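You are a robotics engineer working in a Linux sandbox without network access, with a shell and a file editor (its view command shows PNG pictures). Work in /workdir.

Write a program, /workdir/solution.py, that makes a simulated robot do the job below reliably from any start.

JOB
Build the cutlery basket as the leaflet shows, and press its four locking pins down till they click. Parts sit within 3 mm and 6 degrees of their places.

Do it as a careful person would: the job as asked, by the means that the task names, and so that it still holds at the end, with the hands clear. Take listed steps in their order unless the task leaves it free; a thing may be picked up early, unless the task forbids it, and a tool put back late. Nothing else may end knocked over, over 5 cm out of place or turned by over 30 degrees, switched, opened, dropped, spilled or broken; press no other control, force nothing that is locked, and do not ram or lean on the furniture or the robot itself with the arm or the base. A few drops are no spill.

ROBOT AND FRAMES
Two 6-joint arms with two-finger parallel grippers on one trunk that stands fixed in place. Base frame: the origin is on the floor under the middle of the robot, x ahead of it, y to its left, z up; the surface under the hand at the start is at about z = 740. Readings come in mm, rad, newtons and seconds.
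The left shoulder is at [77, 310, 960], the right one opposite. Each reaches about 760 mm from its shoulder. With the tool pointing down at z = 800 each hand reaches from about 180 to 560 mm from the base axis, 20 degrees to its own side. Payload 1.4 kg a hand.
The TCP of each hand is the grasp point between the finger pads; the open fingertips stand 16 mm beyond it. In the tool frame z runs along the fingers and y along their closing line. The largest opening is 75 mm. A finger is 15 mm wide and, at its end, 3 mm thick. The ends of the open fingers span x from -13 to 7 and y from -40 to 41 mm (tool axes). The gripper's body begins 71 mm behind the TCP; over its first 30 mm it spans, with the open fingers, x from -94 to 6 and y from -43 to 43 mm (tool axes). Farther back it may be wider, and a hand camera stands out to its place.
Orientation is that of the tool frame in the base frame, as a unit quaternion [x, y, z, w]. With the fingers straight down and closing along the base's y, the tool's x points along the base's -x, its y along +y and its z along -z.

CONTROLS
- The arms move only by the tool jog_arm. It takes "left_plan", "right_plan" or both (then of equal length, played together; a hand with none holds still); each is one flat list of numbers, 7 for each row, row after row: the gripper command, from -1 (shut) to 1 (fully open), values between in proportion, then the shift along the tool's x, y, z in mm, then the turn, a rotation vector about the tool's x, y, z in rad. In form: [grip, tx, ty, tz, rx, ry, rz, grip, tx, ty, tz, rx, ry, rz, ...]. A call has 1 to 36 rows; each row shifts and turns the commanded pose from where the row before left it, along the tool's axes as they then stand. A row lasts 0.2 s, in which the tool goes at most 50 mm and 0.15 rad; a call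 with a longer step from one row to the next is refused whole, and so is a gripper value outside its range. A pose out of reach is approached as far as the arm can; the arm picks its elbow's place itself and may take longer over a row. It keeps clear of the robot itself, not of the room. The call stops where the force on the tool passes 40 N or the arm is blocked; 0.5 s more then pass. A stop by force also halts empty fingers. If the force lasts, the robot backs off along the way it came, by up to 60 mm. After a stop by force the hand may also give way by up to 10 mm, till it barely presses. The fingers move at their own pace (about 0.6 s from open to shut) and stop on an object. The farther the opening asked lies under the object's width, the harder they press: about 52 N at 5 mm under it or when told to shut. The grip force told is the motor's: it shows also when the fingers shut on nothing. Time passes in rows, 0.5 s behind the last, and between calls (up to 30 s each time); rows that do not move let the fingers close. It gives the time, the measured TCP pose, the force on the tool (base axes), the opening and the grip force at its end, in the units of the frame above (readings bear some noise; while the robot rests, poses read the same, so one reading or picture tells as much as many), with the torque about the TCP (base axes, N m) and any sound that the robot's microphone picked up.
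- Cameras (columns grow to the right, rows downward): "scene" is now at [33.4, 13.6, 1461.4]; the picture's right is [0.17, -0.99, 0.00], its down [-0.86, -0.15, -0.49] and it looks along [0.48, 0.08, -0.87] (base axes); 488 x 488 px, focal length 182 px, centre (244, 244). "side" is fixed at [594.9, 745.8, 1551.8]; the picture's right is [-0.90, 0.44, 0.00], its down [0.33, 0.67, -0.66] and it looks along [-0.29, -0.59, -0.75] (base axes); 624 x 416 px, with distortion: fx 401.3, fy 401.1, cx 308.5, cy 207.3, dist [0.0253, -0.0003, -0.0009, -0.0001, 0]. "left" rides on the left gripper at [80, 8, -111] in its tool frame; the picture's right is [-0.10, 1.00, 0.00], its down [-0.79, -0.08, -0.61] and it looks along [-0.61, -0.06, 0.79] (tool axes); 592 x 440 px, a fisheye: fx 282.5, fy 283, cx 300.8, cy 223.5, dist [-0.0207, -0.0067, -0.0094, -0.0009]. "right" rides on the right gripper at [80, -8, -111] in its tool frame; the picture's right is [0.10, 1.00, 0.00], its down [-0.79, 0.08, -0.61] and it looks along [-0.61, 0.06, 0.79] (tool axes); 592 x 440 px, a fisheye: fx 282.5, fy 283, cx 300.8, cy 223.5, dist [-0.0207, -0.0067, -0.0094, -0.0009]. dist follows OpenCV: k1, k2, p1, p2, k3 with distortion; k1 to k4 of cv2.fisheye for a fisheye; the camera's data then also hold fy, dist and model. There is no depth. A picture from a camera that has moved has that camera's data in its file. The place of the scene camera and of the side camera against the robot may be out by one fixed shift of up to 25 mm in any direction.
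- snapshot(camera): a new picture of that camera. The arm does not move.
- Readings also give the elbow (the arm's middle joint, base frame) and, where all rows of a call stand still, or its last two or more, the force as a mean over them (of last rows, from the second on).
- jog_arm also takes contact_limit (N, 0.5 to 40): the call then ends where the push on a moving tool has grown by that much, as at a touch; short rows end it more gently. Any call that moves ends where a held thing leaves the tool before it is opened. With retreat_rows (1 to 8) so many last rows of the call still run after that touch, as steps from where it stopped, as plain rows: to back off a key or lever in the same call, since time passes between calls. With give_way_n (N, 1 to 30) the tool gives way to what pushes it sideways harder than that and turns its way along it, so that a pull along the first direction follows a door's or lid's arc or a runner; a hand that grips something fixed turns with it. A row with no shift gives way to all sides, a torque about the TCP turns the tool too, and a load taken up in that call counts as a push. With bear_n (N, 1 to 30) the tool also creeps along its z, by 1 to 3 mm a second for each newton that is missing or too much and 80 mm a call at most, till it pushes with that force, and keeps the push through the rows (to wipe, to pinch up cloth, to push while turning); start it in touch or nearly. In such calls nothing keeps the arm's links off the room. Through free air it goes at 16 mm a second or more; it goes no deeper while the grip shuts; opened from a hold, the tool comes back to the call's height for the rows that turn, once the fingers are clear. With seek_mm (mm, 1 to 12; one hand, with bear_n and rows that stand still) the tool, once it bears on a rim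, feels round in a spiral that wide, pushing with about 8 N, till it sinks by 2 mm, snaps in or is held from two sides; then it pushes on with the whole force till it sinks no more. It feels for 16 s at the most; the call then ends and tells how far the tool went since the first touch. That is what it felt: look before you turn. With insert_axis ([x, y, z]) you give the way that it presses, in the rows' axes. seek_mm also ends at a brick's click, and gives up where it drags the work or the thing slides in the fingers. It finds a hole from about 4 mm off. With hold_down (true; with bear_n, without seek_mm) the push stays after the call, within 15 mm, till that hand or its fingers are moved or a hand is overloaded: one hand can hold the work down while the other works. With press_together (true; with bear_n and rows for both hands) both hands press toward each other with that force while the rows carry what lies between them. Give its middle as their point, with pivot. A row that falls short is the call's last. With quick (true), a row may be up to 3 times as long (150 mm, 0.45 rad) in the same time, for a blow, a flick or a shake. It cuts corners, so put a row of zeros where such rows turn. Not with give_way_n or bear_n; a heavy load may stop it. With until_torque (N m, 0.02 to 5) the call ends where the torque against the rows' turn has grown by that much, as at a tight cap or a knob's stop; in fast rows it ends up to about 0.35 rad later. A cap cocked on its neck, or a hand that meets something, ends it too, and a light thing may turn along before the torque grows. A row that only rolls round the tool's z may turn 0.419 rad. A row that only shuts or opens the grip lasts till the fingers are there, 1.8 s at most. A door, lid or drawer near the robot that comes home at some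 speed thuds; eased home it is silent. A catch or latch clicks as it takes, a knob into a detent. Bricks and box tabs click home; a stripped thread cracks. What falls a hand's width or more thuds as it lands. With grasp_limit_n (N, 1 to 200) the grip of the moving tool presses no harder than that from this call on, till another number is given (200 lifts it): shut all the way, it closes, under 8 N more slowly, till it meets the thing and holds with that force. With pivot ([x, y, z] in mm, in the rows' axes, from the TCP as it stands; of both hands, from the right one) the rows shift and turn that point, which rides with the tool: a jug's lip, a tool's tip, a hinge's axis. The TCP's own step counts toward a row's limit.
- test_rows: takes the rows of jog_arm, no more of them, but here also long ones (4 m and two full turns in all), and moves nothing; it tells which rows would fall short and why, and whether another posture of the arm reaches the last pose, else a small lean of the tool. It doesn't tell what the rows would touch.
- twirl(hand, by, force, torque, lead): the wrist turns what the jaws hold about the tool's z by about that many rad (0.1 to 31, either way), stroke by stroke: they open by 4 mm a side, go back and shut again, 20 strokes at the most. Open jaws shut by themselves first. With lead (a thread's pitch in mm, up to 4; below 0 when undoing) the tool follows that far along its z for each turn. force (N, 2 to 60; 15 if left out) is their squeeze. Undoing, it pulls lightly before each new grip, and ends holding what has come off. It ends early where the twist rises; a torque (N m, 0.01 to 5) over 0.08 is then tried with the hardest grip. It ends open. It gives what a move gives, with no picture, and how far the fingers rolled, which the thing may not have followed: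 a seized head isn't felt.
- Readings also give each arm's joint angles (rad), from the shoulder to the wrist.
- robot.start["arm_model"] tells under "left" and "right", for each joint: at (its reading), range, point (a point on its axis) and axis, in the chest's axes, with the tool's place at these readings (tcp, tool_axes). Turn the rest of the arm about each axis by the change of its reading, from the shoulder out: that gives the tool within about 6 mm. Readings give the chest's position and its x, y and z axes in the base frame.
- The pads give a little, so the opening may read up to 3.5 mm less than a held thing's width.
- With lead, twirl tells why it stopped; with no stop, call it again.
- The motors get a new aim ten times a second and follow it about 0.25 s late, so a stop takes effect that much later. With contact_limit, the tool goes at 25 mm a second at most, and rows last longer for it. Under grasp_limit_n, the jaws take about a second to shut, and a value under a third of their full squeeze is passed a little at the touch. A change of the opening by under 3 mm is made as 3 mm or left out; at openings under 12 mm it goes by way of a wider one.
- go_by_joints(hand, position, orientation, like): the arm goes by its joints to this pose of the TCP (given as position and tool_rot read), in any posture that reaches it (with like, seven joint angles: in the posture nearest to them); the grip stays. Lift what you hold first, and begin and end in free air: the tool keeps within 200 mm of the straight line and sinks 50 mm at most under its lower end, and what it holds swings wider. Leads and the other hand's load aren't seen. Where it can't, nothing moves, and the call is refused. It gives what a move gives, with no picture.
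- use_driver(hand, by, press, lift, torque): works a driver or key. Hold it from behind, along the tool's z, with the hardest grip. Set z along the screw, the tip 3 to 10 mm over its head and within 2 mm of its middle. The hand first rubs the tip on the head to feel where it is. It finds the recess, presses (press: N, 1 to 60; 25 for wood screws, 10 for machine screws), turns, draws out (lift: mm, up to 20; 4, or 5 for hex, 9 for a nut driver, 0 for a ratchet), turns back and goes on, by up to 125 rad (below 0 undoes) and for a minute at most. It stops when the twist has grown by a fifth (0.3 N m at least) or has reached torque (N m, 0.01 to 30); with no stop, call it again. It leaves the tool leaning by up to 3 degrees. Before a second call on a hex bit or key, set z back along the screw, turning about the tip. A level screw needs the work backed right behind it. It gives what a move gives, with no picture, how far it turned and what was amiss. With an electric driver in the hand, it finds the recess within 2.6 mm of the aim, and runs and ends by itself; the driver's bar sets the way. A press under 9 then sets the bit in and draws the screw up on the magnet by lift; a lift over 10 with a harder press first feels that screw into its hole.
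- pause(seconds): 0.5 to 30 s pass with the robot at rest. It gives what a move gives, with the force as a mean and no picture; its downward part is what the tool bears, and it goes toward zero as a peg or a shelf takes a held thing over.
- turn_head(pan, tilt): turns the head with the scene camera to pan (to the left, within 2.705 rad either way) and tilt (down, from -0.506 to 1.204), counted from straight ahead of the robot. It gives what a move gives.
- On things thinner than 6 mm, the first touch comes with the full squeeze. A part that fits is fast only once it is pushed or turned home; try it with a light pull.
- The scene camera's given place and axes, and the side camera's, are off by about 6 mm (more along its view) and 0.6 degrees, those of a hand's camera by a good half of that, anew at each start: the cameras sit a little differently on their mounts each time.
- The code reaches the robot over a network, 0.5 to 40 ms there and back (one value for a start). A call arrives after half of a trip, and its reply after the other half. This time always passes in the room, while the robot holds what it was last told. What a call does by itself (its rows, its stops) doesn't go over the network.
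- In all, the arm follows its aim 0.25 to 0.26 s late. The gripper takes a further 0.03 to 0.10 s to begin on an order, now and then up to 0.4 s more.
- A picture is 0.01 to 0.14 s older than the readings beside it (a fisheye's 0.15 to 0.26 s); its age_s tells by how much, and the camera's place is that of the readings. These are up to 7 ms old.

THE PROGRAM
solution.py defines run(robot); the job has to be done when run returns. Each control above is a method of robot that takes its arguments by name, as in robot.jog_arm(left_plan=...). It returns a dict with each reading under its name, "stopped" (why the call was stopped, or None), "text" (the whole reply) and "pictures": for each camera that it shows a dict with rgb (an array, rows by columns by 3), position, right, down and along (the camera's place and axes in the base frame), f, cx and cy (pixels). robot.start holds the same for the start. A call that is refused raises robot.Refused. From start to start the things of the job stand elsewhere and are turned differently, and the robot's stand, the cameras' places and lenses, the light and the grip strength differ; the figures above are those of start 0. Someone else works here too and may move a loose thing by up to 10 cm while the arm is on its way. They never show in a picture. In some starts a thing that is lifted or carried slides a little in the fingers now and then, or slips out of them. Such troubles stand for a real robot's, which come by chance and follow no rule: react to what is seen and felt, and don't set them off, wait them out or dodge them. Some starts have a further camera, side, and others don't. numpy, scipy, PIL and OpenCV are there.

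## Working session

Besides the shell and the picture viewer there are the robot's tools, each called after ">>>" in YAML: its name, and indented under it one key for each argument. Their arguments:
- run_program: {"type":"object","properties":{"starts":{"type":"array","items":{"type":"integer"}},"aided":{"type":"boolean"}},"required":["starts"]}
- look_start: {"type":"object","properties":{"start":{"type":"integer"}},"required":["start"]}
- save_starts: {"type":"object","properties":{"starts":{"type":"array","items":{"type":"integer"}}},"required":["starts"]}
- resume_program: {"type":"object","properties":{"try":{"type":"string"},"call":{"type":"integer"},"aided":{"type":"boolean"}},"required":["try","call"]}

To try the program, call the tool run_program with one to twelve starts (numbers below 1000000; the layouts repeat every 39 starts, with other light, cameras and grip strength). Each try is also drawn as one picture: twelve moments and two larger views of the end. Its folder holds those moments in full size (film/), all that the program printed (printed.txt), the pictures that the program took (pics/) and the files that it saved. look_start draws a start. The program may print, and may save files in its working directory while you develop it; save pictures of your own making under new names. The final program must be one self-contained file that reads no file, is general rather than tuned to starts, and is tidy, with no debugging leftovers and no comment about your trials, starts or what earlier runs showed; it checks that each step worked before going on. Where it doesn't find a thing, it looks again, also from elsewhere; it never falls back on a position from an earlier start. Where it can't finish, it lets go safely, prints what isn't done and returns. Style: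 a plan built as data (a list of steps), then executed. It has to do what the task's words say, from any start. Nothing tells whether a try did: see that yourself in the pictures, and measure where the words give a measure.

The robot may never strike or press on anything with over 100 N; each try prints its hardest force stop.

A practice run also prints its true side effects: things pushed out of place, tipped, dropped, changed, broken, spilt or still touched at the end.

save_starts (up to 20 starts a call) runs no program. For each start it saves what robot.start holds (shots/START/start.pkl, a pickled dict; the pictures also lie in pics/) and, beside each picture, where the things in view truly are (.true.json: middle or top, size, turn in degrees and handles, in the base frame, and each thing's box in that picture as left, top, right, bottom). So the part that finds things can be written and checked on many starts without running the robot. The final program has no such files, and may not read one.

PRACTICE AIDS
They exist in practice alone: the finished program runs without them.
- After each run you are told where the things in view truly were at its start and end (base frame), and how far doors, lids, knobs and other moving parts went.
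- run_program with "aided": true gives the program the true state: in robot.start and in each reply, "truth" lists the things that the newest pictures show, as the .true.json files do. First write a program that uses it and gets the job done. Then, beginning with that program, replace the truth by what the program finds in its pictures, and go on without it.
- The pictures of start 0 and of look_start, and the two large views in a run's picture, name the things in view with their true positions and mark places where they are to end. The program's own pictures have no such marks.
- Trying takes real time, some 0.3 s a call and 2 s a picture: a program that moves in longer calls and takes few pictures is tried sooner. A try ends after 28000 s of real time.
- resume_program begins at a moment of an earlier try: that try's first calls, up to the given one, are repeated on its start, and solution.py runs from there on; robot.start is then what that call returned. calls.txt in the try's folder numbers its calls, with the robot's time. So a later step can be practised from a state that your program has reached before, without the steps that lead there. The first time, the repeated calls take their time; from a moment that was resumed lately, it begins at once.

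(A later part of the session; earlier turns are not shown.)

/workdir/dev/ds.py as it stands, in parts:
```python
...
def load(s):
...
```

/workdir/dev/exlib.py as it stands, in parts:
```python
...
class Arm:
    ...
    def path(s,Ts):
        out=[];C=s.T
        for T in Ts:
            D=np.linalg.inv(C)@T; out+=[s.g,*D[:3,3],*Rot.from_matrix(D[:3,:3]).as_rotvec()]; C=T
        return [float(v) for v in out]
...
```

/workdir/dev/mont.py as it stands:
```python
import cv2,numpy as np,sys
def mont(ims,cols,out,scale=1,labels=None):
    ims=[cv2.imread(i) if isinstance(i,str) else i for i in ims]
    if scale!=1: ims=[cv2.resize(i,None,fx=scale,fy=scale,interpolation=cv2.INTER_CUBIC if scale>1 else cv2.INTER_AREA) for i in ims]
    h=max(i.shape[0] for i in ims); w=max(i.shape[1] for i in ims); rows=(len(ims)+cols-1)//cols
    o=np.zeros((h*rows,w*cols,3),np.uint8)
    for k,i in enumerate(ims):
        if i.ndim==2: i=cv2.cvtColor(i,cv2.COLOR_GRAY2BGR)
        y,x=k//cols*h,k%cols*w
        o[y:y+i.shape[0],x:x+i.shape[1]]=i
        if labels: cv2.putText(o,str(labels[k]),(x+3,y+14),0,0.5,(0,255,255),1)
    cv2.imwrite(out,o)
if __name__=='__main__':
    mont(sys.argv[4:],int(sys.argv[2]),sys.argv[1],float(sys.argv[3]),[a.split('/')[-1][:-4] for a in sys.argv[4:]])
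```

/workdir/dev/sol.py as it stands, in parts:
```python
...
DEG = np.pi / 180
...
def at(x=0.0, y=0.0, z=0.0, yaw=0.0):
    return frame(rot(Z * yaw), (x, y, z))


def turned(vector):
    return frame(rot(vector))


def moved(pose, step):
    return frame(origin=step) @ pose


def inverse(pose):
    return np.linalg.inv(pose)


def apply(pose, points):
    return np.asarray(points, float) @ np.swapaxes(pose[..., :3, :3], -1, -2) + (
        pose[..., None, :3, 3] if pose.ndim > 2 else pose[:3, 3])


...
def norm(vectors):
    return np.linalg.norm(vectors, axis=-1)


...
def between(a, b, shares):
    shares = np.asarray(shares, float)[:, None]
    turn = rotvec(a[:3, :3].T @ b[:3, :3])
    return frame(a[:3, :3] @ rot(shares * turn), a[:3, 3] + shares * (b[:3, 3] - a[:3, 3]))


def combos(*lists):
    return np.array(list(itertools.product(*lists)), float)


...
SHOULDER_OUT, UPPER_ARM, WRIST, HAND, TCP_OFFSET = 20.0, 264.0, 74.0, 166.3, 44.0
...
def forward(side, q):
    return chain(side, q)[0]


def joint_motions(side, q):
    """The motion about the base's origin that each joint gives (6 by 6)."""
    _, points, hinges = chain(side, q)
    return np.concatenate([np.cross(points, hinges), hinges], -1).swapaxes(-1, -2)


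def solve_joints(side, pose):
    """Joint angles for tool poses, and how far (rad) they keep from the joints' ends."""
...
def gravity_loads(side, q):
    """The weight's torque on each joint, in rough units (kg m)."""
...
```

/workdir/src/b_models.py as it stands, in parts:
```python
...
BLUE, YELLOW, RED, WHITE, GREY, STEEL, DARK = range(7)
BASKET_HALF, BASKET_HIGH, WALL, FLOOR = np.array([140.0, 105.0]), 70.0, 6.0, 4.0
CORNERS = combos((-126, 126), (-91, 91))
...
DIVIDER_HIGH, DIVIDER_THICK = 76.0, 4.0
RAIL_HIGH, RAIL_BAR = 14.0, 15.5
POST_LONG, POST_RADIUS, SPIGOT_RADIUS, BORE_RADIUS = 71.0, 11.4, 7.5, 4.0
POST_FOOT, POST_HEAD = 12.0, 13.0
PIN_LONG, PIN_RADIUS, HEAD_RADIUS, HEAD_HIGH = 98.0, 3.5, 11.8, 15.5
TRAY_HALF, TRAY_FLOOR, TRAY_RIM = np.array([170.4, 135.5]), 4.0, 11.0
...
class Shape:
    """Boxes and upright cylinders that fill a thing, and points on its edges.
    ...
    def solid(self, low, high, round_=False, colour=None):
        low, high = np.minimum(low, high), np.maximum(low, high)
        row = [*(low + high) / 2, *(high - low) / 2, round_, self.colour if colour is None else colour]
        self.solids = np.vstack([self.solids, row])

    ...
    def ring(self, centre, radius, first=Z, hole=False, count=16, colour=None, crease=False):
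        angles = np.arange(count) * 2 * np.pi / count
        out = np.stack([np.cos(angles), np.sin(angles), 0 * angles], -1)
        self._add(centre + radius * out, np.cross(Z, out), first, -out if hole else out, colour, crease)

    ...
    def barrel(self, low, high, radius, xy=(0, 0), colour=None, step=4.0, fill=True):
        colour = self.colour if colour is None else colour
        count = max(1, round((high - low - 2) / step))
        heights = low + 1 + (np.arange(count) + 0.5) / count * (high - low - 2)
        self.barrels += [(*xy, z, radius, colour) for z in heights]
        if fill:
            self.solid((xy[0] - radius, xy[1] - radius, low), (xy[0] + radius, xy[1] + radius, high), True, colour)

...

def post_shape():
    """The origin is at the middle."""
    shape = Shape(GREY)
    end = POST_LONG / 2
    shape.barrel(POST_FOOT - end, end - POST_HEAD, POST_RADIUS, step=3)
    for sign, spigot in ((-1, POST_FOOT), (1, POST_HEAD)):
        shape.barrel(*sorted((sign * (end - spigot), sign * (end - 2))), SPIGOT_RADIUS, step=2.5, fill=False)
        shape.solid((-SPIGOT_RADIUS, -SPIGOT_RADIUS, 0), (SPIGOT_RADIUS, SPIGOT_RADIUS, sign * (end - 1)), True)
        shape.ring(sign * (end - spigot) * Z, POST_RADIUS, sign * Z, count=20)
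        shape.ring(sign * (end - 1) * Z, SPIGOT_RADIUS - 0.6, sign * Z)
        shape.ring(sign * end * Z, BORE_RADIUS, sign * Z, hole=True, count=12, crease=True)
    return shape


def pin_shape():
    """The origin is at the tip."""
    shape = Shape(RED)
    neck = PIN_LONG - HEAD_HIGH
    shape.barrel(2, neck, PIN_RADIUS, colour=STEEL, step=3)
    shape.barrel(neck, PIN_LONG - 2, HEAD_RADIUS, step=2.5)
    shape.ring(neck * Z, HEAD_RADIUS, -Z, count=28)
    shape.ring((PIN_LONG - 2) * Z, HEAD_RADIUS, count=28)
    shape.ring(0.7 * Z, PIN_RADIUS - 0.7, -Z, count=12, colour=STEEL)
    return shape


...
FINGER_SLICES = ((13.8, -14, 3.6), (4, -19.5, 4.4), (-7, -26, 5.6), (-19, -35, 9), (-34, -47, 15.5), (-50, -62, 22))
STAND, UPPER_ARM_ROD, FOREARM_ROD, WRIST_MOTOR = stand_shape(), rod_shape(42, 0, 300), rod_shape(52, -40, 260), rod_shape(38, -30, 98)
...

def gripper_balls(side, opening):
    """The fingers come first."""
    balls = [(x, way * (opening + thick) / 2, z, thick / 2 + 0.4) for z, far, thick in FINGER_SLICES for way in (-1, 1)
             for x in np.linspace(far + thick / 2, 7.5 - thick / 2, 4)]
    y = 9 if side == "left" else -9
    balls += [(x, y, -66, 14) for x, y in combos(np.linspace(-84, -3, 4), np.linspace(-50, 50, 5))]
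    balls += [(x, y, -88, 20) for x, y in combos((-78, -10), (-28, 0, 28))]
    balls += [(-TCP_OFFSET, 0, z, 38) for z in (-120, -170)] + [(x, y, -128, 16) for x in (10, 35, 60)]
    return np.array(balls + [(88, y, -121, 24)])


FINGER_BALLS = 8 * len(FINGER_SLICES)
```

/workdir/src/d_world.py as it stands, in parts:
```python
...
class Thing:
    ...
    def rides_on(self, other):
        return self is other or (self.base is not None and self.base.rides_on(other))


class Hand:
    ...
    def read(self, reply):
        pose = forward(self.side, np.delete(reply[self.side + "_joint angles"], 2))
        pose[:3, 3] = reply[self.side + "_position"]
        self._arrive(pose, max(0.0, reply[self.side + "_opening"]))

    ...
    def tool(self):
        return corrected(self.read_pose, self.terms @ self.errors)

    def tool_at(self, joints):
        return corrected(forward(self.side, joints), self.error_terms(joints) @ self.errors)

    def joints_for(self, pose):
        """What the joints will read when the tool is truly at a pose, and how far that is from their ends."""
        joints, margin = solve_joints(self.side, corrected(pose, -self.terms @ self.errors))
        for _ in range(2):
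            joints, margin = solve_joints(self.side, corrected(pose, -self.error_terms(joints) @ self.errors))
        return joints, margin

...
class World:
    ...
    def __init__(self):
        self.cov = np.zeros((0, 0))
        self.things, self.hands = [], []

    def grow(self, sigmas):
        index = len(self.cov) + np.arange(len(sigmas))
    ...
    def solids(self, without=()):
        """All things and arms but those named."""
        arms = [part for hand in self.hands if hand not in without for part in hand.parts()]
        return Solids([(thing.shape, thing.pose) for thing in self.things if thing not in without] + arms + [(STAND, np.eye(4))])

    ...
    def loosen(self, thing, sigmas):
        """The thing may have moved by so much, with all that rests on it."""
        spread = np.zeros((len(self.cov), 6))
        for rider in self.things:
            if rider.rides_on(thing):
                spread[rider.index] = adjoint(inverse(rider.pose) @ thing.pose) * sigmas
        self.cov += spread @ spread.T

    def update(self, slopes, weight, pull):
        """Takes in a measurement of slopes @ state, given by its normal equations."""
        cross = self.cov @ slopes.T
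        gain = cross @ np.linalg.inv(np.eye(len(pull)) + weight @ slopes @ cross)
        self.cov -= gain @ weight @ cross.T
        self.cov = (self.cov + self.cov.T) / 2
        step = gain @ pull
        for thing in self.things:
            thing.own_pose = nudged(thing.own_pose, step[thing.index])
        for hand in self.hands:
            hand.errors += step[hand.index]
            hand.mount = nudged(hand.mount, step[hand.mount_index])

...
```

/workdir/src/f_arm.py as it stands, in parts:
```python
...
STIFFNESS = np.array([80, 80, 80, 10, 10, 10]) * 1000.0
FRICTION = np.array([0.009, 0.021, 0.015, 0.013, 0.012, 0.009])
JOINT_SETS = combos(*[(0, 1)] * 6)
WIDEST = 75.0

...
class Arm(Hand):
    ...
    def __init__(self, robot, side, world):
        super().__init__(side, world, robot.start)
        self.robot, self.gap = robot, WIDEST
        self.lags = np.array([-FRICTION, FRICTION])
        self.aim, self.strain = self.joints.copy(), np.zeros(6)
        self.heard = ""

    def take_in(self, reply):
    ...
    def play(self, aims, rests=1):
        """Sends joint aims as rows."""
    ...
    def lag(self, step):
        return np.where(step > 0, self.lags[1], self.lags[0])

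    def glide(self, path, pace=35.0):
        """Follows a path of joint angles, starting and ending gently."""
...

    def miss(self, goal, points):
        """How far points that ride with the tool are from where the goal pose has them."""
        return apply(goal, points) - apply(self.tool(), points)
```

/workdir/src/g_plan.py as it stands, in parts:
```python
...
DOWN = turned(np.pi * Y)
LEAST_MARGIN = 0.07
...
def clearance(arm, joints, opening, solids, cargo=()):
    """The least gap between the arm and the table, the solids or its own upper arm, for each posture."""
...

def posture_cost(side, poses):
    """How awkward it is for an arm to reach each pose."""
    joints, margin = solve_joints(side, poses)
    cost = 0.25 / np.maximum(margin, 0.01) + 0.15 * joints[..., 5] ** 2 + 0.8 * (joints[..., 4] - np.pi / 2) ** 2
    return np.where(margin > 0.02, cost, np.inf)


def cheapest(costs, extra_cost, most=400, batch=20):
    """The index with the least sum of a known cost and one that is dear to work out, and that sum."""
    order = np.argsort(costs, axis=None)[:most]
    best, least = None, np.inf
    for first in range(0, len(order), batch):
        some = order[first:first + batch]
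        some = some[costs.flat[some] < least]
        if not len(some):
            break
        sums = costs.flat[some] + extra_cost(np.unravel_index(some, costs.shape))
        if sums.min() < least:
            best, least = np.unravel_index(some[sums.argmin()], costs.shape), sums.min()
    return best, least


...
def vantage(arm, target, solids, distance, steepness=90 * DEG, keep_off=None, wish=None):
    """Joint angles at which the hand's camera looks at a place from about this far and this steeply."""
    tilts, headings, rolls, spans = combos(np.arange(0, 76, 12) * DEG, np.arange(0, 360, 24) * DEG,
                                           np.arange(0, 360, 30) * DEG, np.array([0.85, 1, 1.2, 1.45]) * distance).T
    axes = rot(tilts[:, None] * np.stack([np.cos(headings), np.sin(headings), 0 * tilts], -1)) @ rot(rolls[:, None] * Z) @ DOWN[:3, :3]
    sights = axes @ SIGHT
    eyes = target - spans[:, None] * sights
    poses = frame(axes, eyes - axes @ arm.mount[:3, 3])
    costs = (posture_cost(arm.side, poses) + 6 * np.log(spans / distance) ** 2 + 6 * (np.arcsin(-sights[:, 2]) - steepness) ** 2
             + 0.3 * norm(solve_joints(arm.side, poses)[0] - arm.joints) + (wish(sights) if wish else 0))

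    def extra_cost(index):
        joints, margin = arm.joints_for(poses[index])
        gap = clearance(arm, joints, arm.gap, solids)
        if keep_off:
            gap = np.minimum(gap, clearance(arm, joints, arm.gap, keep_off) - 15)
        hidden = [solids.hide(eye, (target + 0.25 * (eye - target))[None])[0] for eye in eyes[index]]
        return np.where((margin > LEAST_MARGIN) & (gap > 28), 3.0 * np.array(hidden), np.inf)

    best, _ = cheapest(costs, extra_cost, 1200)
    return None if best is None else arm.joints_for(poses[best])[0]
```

View /workdir/pics/a.png

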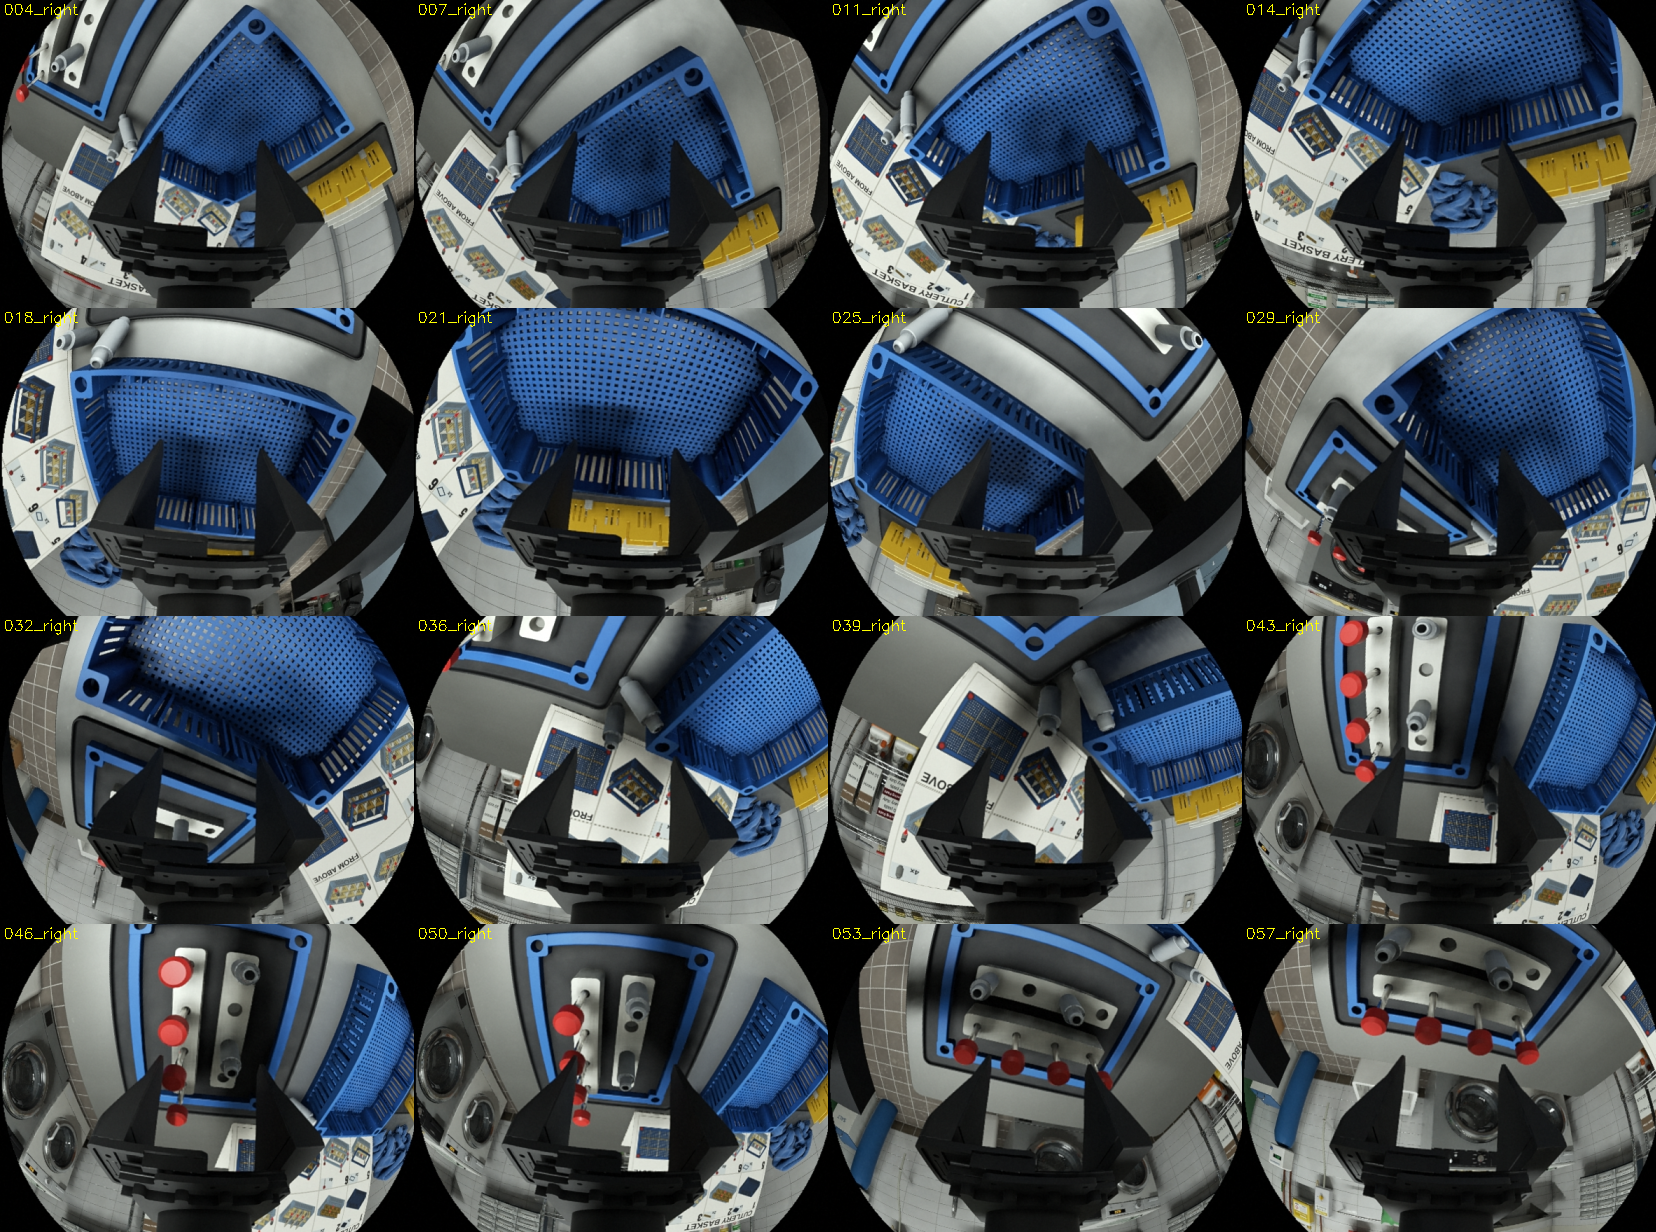

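```bash
cd /workdir; python3 - <<'E'
import cv2,numpy as np,sys
sys.path.insert(0,'dev')
from mont import mont
def c(n,x0,y0,x1,y1):
    im=cv2.imread(f'runs/005_start0/pics/{n}_right.png')[y0:y1,x0:x1]
    return (255*(im/255.)**.55).astype('u1')
mont([c('021',380,0,592,200),c('021',190,140,402,340),c('018',90,60,302,260),c('029',160,0,372,200)],2,'pics/a.png',3.3)
E
```

```text
(no output)
```

View /workdir/pics/a.png

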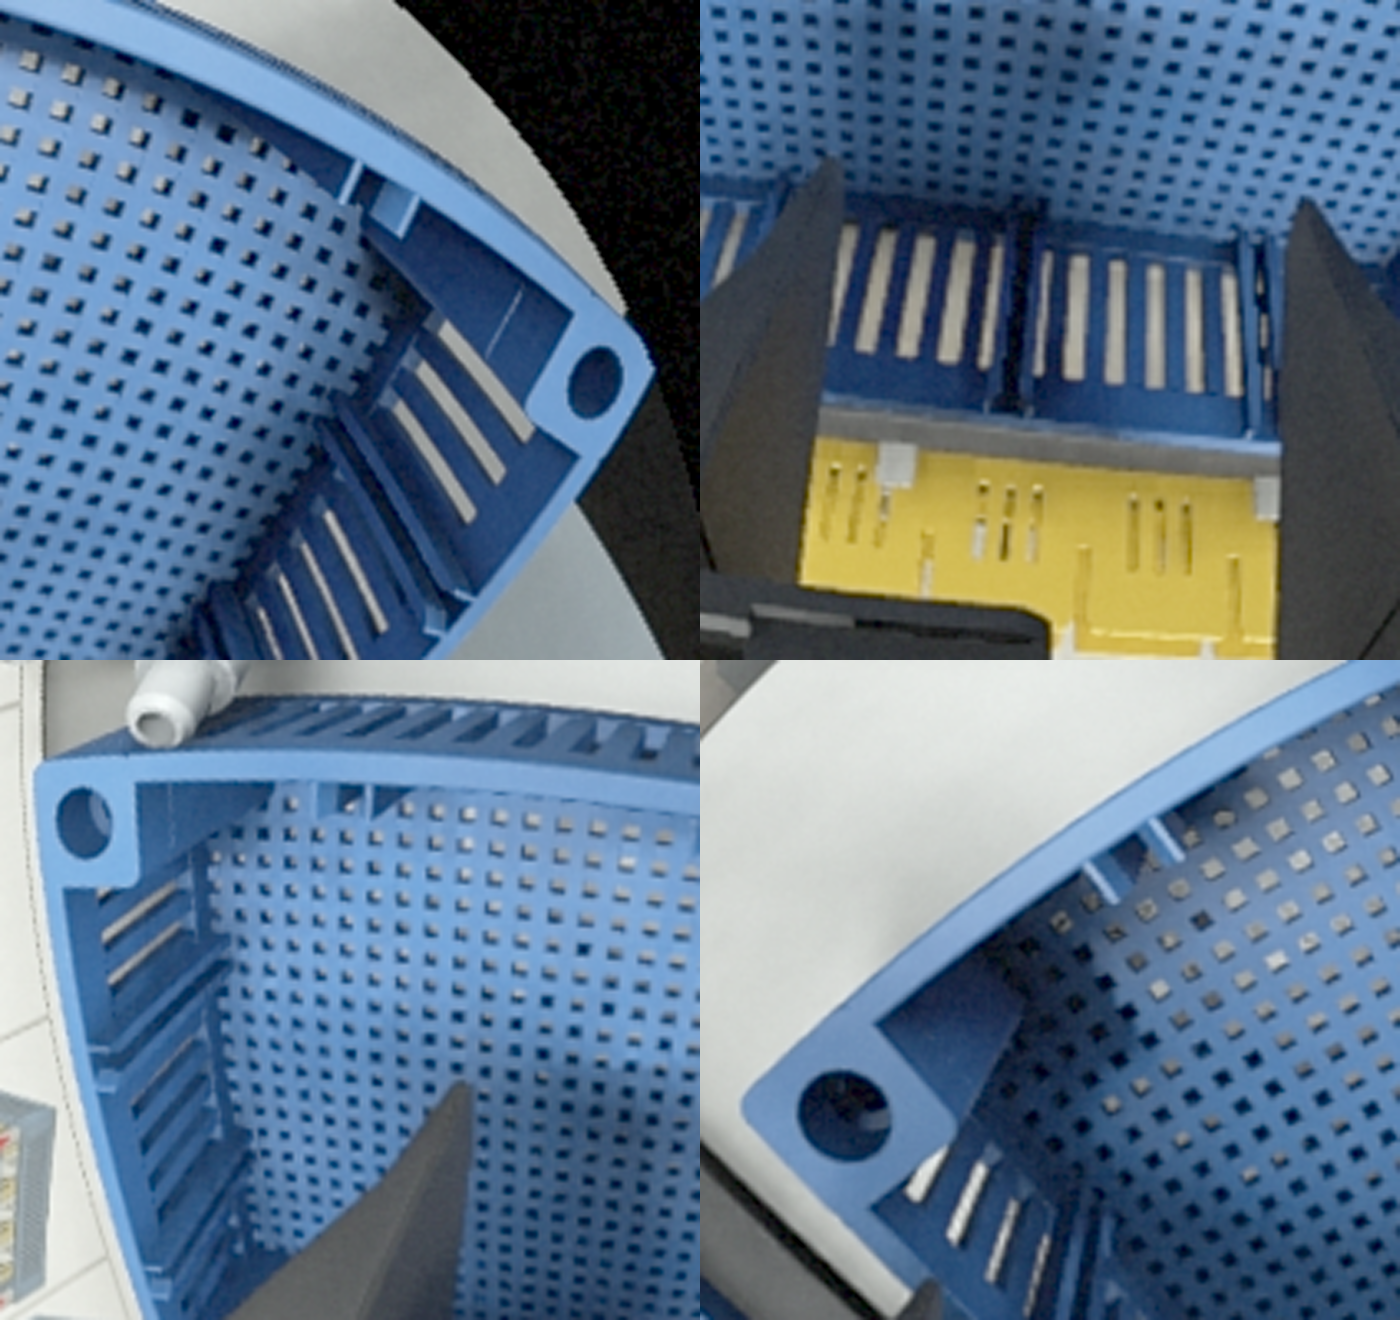

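```bash
cd /workdir; python3 - <<'E'
import re
p='src/b_models.py'; s=open(p).read()
s=s.replace("POST_FOOT, POST_HEAD = 12.0, 13.0\n","SPIGOT = 12.5\nSHOULDER_AT = POST_LONG / 2 - SPIGOT\n")
a=s.index("def post_shape"); b=s.index("def pin_shape")
s=s[:a]+'''def post_shape():
    """The origin is at the middle."""
    shape = Shape(GREY)
    end = POST_LONG / 2
    shape.barrel(-SHOULDER_AT, SHOULDER_AT, POST_RADIUS, step=3)
    shape.solid((-SPIGOT_RADIUS, -SPIGOT_RADIUS, 1 - end), (SPIGOT_RADIUS, SPIGOT_RADIUS, end - 1), True)
    for sign in (-1, 1):
        shape.barrel(*sorted((sign * SHOULDER_AT, sign * (end - 2))), SPIGOT_RADIUS, step=2.5, fill=False)
        shape.ring(sign * SHOULDER_AT * Z, POST_RADIUS, sign * Z, count=20)
        shape.ring(sign * (end - 1) * Z, SPIGOT_RADIUS - 0.6, sign * Z)
        shape.ring(sign * end * Z, BORE_RADIUS, sign * Z, hole=True, count=12, crease=True)
    return shape


'''+s[b:]
a=s.index("def gripper_balls"); b=s.index("FINGER_BALLS = ")
s=s[:a]+'''def gripper_balls(side, opening):
    """Balls that cover the fingers closely and the rest with some room to spare."""
    fingers = [(x, way * (opening + thick) / 2, z, thick / 2 + 0.4) for z, far, thick in FINGER_SLICES for way in (-1, 1)
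               for x in np.linspace(far + thick / 2, 7.5 - thick / 2, 4)]
    camera = 9 if side == "left" else -9
    body = [(x, y, -66, 18) for x, y in combos(np.linspace(-84, -3, 4), np.linspace(-50, 50, 5))]
    body += [(x, y, -88, 24) for x, y in combos((-78, -10), (-28, 0, 28))]
    body += [(-TCP_OFFSET, 0, z, 42) for z in (-120, -170)] + [(x, camera, -128, 20) for x in (10, 35, 60)]
    return np.array(fingers + body + [(88, camera, -121, 28)])
'''
open(p,'w').write(s)

p='src/d_world.py'; s=open(p).read()
s=s.replace('''        self.things, self.hands = [], []
''','''        self.things, self.hands = [], []
        self.fixtures = [(STAND, np.eye(4))]
''')
s=s.replace("if thing not in without] + arms + [(STAND, np.eye(4))])","if thing not in without] + arms + self.fixtures)")
s=s.replace('''    def update(self, slopes''','''    def displace(self, thing, pose, sigmas):
        """The thing is believed to have gone to this pose, with all that rests on it."""
        change = pose @ inverse(thing.pose)
        for rider in self.things:
            if rider.rides_on(thing):
                rider.own_pose = change @ rider.own_pose
        self.loosen(thing, sigmas)

    def update(self, slopes''')
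open(p,'w').write(s)

p='src/f_arm.py'; s=open(p).read()
s=s.replace('''JOINT_SETS = combos(*[(0, 1)] * 6)
''','''LEAST_RUN = np.array([0.012, 0.02, 0.025, 0.025, 0.02, 0.02])
RUN_UP, RUN_SHARES = 20.0, np.array([0.7, 0.4, 0.2, 0.08, 0.0])
''')
a=s.index("    def miss(self")
s=s[:a]+'''    def slide(self, goal, pace=20.0):
        """Takes the tool straight to a pose."""
        self.glide(self.joints_for(between(self.tool(), goal, np.linspace(0, 1, 9)[1:]))[0], pace)

    def rise(self, height):
        self.slide(moved(self.tool(), height * Z))

    def run_in(self, goal, points, beyond=0.0):
        """Comes down to a pose, or on past it, with all joints moving, so that none of them sticks.

        A run that ends at the pose tells how far the joints lag."""
        joints = self.joints_for(goal)[0]
        back = self.joints_for(moved(goal, RUN_UP * Z))[0] - joints
        signs = np.where(abs(back) < 0.3 * LEAST_RUN, combos(*[(-1, 1)] * 6), np.sign(back))
        runs = signs * np.maximum(abs(back), LEAST_RUN)
        astray = norm(apply(self.tool_at(joints + runs), points) - apply(goal, points) - RUN_UP * Z).max(1)
        back = runs[(astray + 0.7 * (signs * self.runs < 0).sum(1)).argmin()]
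        path = [joints + share * back for share in RUN_SHARES]
        path += [self.joints_for(moved(goal, -depth * Z))[0] for depth in np.linspace(0, beyond, 1 + int(np.ceil(beyond / 2.5)))[1:]]
        self.runs, self.strain = back, np.zeros(6)
        self.play([joints + back + self.lag(back)] * 2 + list(path + self.lag(-back)), rests=2)
        if not beyond:
            error = joints - self.joints
            self.lags[(back < 0).astype(int), np.arange(6)] += np.where(abs(error) > 0.003, 0.95, 0.55) * error
            self.lags = np.clip(self.lags, [-FRICTION - 0.04, FRICTION - 0.04], [0.04 - FRICTION, FRICTION + 0.04])

    def torques(self, force, point):
        """What it takes of the joints to push down so hard with a point that rides with the tool."""
        joints = self.joints + self.errors[:6] + self.errors[6:12] * gravity_loads(self.side, self.joints)
        place = apply(forward(self.side, joints), point)
        return np.concatenate([-force * Z, np.cross(place, -force * Z)]) @ joint_motions(self.side, joints)

    def push(self, force, point, rests=2):
        """Winds up the joints' springs till they push down with that force."""
        strain = self.torques(force, point) / STIFFNESS
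        rows = 2 + int(abs(strain - self.strain).max() / 0.025)
        self.play(self.aim - self.strain + np.linspace(self.strain, strain, rows + 1)[1:], rests)
        self.strain = strain

    def grip(self, gap):
        self.gap = gap
        self.play([self.aim], rests=2)

    def miss(self, goal, points):
        """How far points that ride with the tool are from where the goal pose has them."""
        return apply(goal, points) - apply(self.tool(), points)
'''
s=s.replace('''        self.heard = ""
''','''        self.runs, self.heard = np.zeros(6), ""
''')
open(p,'w').write(s)

p='src/g_plan.py'; s=open(p).read()
a=s.index("def posture_cost"); b=s.index("def cheapest")
s=s[:a]+'''def awkwardness(joints, margin):
    """The cost of a posture: near the joints' ends and with the wrist bent far, the arm works less well."""
    cost = 0.25 / np.maximum(margin, 0.01) + 0.15 * joints[..., 5] ** 2 + 0.8 * (joints[..., 4] - np.pi / 2) ** 2
    return np.where(margin > 0.03, cost, np.inf)


'''+s[b:]
s=s.replace("costs = (posture_cost(arm.side, poses) + 6","joints, margins = solve_joints(arm.side, poses)\n    costs = (awkwardness(joints, margins) + 6")
s=s.replace("0.3 * norm(solve_joints(arm.side, poses)[0] - arm.joints)","0.3 * norm(joints - arm.joints)")
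open(p,'w').write(s)
E
cat > src/h_grips.py <<'E'
# ---------------------------------------------------------------- grips and seats

PAD_X = -3.0


def pinch(point, tilt, reach, yaw=0.0):
    """The tool's pose with the pads round a point, which lies so far beyond the TCP."""
    return at(*point, yaw) @ turned(tilt * Y) @ DOWN @ at(-PAD_X, 0, -reach)


def spins(count):
    return np.array([at(yaw=yaw) for yaw in np.arange(count) * 2 * np.pi / count])


class Handling:
    """How a kind of thing is held and fitted.

    grips: tool poses in its frame, each with a cost and with the opening for coming and going.
    turns: the turns that leave it looking the same.  width: what the pads hold.  lift: how far it
    comes straight up.  points: what has to meet its seat.  force: the push that seats it."""

    def __init__(self, grips, turns, width, lift, points, force):
        self.grips, self.costs, self.gaps = (np.array(column) for column in zip(*grips))
        self.turns, self.width, self.lift, self.points, self.force = turns, width, lift, np.array(points, float), force


def divider_handling(half):
    grips = [(pinch((x, 0, DIVIDER_HIGH - 12), tilt * DEG, 6), (x / 60) ** 2 + (tilt / 28) ** 2, 24)
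             for x in np.arange(-96, 97, 12) if abs(x) < half - 28 for tilt in range(-45, 46, 15)]
    return Handling(grips, spins(2), DIVIDER_THICK, 45, [(-half, 0, 0), (half, 0, 0)], 6)


def frame_grips(wall, height, reach, longs, shorts, gap):
    x, y = BASKET_HALF - wall / 2
    places = [((u, sign * y, height), 0, u) for u in longs for sign in (-1, 1)]
    places += [((sign * x, u, height), np.pi / 2, np.hypot(u, 45)) for u in shorts for sign in (-1, 1)]
    return [(pinch(place, tilt * DEG, reach, yaw) @ at(z=-abs(tilt) / 9), (off / 50) ** 2 + (tilt / 28) ** 2, gap)
            for place, yaw, off in places for tilt in range(-45, 46, 15)]


def post_grips():
    return [(pinch((0, 0, z), tilt * DEG, reach), (tilt / 35) ** 2 + (reach / 9) ** 2 + abs(z - 10) / 20 + 12 / (gap - 24), gap)
            for tilt in (0, -15, 15, -30, 30, -40, 40, -50, 50, -60, 60, -75, 75, -90, 90)
            for z in (0, 10, 16) for reach in (2, 8, 11) for gap in (31, 42)]


def pin_grips():
    return [(pinch((0, 0, PIN_LONG - 8), tilt * DEG, 6), (tilt / 35) ** 2, 40) for tilt in range(-70, 71, 10)]


HANDLING = {
    "long divider": divider_handling(133),
    "short divider": divider_handling(98),
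    "post": Handling(post_grips(), np.vstack([spins(24), spins(24) @ turned(np.pi * X)]), 2 * POST_RADIUS, 40,
                     [(0, 0, -POST_LONG / 2)], 8),
    "rail": Handling(frame_grips(RAIL_BAR, 7, 11, range(-80, 81, 20), range(-40, 41, 20), 32), spins(2), RAIL_BAR, 120,
                     np.insert(CORNERS, 2, 0, axis=1), 6),
    "pin": Handling(pin_grips(), spins(24), 2 * HEAD_RADIUS, 55, [(0, 0, 0)], 1),
    "basket": Handling(frame_grips(WALL, BASKET_HIGH - 16, 4, (-34, 34), (0,), 36), spins(2), WALL, 40,
                       np.insert(CORNERS, 2, 0, axis=1), 0),
}
HOVER = 35.0


@dataclass
class Seat:
    """Where a thing belongs: its pose on another thing, how far it slides in, and after how much of that it is caught."""
    base: Thing
    offset: np.ndarray
    depth: float = 0.0
    catch: float = 0.0

    @property
    def pose(self):
        return self.base.pose @ self.offset if self.base else self.offset


class Stances:
    """The ways for an arm to have a thing at a pose, and to come straight down on it from a height."""

    def __init__(self, arm, pose, turns, grips, gaps, height, solids):
        self.arm, self.gaps, self.solids = arm, gaps, solids
        self.poses = pose @ turns @ grips[:, None]
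        self.joints, margins = arm.joints_for(moved(self.poses[:, :, None], np.outer((0, 22, height), Z)))
        self.costs = np.where(margins.min(-1) > LEAST_MARGIN, awkwardness(self.joints, margins).mean(-1), np.inf)

    def best(self, grip):
        """The best turn for a grip, and its cost."""
        def tightness(index):
            gap = clearance(self.arm, self.joints[grip][index], self.gaps[grip], self.solids).min(-1)
            return np.where(gap > 0.8, 3 / np.clip(gap, 0.8, 12), np.inf)
        index, cost = cheapest(self.costs[grip], tightness, batch=8)
        return (index[0] if index else None), cost


def plan_transfer(arm, thing, seat, solids_at_pick, solids_at_seat):
    """The cost of taking a thing to a seat with this arm, the tool's pose on the thing, and the opening."""
    way = HANDLING[thing.kind]
    picks = Stances(arm, thing.pose, way.turns, way.grips, way.gaps, max(way.lift, HOVER + 15), solids_at_pick)
    places = Stances(arm, seat.pose, way.turns[way.turns[:, 2, 2] > 0], way.grips, way.gaps, seat.depth + HOVER, solids_at_seat)
    bounds = way.costs + picks.costs.min(1) + places.costs.min(1)

    def rest(index):
        grip = index[0][0]
        cost = picks.best(grip)[1]
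        return np.array([way.costs[grip] + cost + (places.best(grip)[1] if cost < np.inf else 0) - bounds[grip]])

    index, cost = cheapest(bounds, rest, batch=1)
    if index is None:
        return np.inf, None, None
    return cost, way.turns[picks.best(index[0])[0]] @ way.grips[index[0]], way.gaps[index[0]]
E
python3 - <<'E'
import json,glob
for s in (4,9):
  for f in sorted(glob.glob(f'/workdir/shots/{s}/pics/*.true.json'))[:4]:
    for t in json.load(open(f))['things']:
        if t['name']=='corner post' and t['tilt']>5: print(s,f[-20:],t); break
E
```

```text
4 s/000_left.true.json {'name': 'corner post', 'centre': [366.0, -88.0, 751.0], 'size': [23.0, 23.0, 71.0], 'yaw': -39.0, 'tilt': 90, 'foot_top_z': [740.0, 763.0], 'box': [46, 204, 69, 222]}
4 /000_right.true.json {'name': 'corner post', 'centre': [366.0, -88.0, 751.0], 'size': [23.0, 23.0, 71.0], 'yaw': -39.0, 'tilt': 90, 'foot_top_z': [740.0, 763.0], 'box': [256, 141, 295, 177]}
4 /000_scene.true.json {'name': 'corner post', 'centre': [366.0, -88.0, 751.0], 'size': [23.0, 23.0, 71.0], 'yaw': -39.0, 'tilt': 90, 'foot_top_z': [740.0, 763.0], 'box': [270, 261, 285, 274]}
4 s/000_side.true.json {'name': 'corner post', 'centre': [366.0, -88.0, 751.0], 'size': [23.0, 23.0, 71.0], 'yaw': -39.0, 'tilt': 90, 'foot_top_z': [740.0, 763.0], 'box': [288, 231, 310, 257]}
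9 s/000_left.true.json {'name': 'corner post', 'centre': [409.0, -365.0, 772.0], 'size': [23.0, 23.0, 71.0], 'yaw': 141.0, 'tilt': 121, 'foot_top_z': [740.0, 803.0], 'box': [0, 229, 8, 242]}
9 /000_right.true.json {'name': 'corner post', 'centre': [409.0, -365.0, 772.0], 'size': [23.0, 23.0, 71.0], 'yaw': 141.0, 'tilt': 121, 'foot_top_z': [740.0, 803.0]}
9 /000_scene.true.json {'name': 'corner post', 'centre': [409.0, -365.0, 772.0], 'size': [23.0, 23.0, 71.0], 'yaw': 141.0, 'tilt': 121, 'foot_top_z': [740.0, 803.0], 'box': [329, 246, 339, 257]}
9 s/000_side.true.json {'name': 'corner post', 'centre': [409.0, -365.0, 772.0], 'size': [23.0, 23.0, 71.0], 'yaw': 141.0, 'tilt': 121, 'foot_top_z': [740.0, 803.0], 'box': [352, 166, 371, 174]}
```

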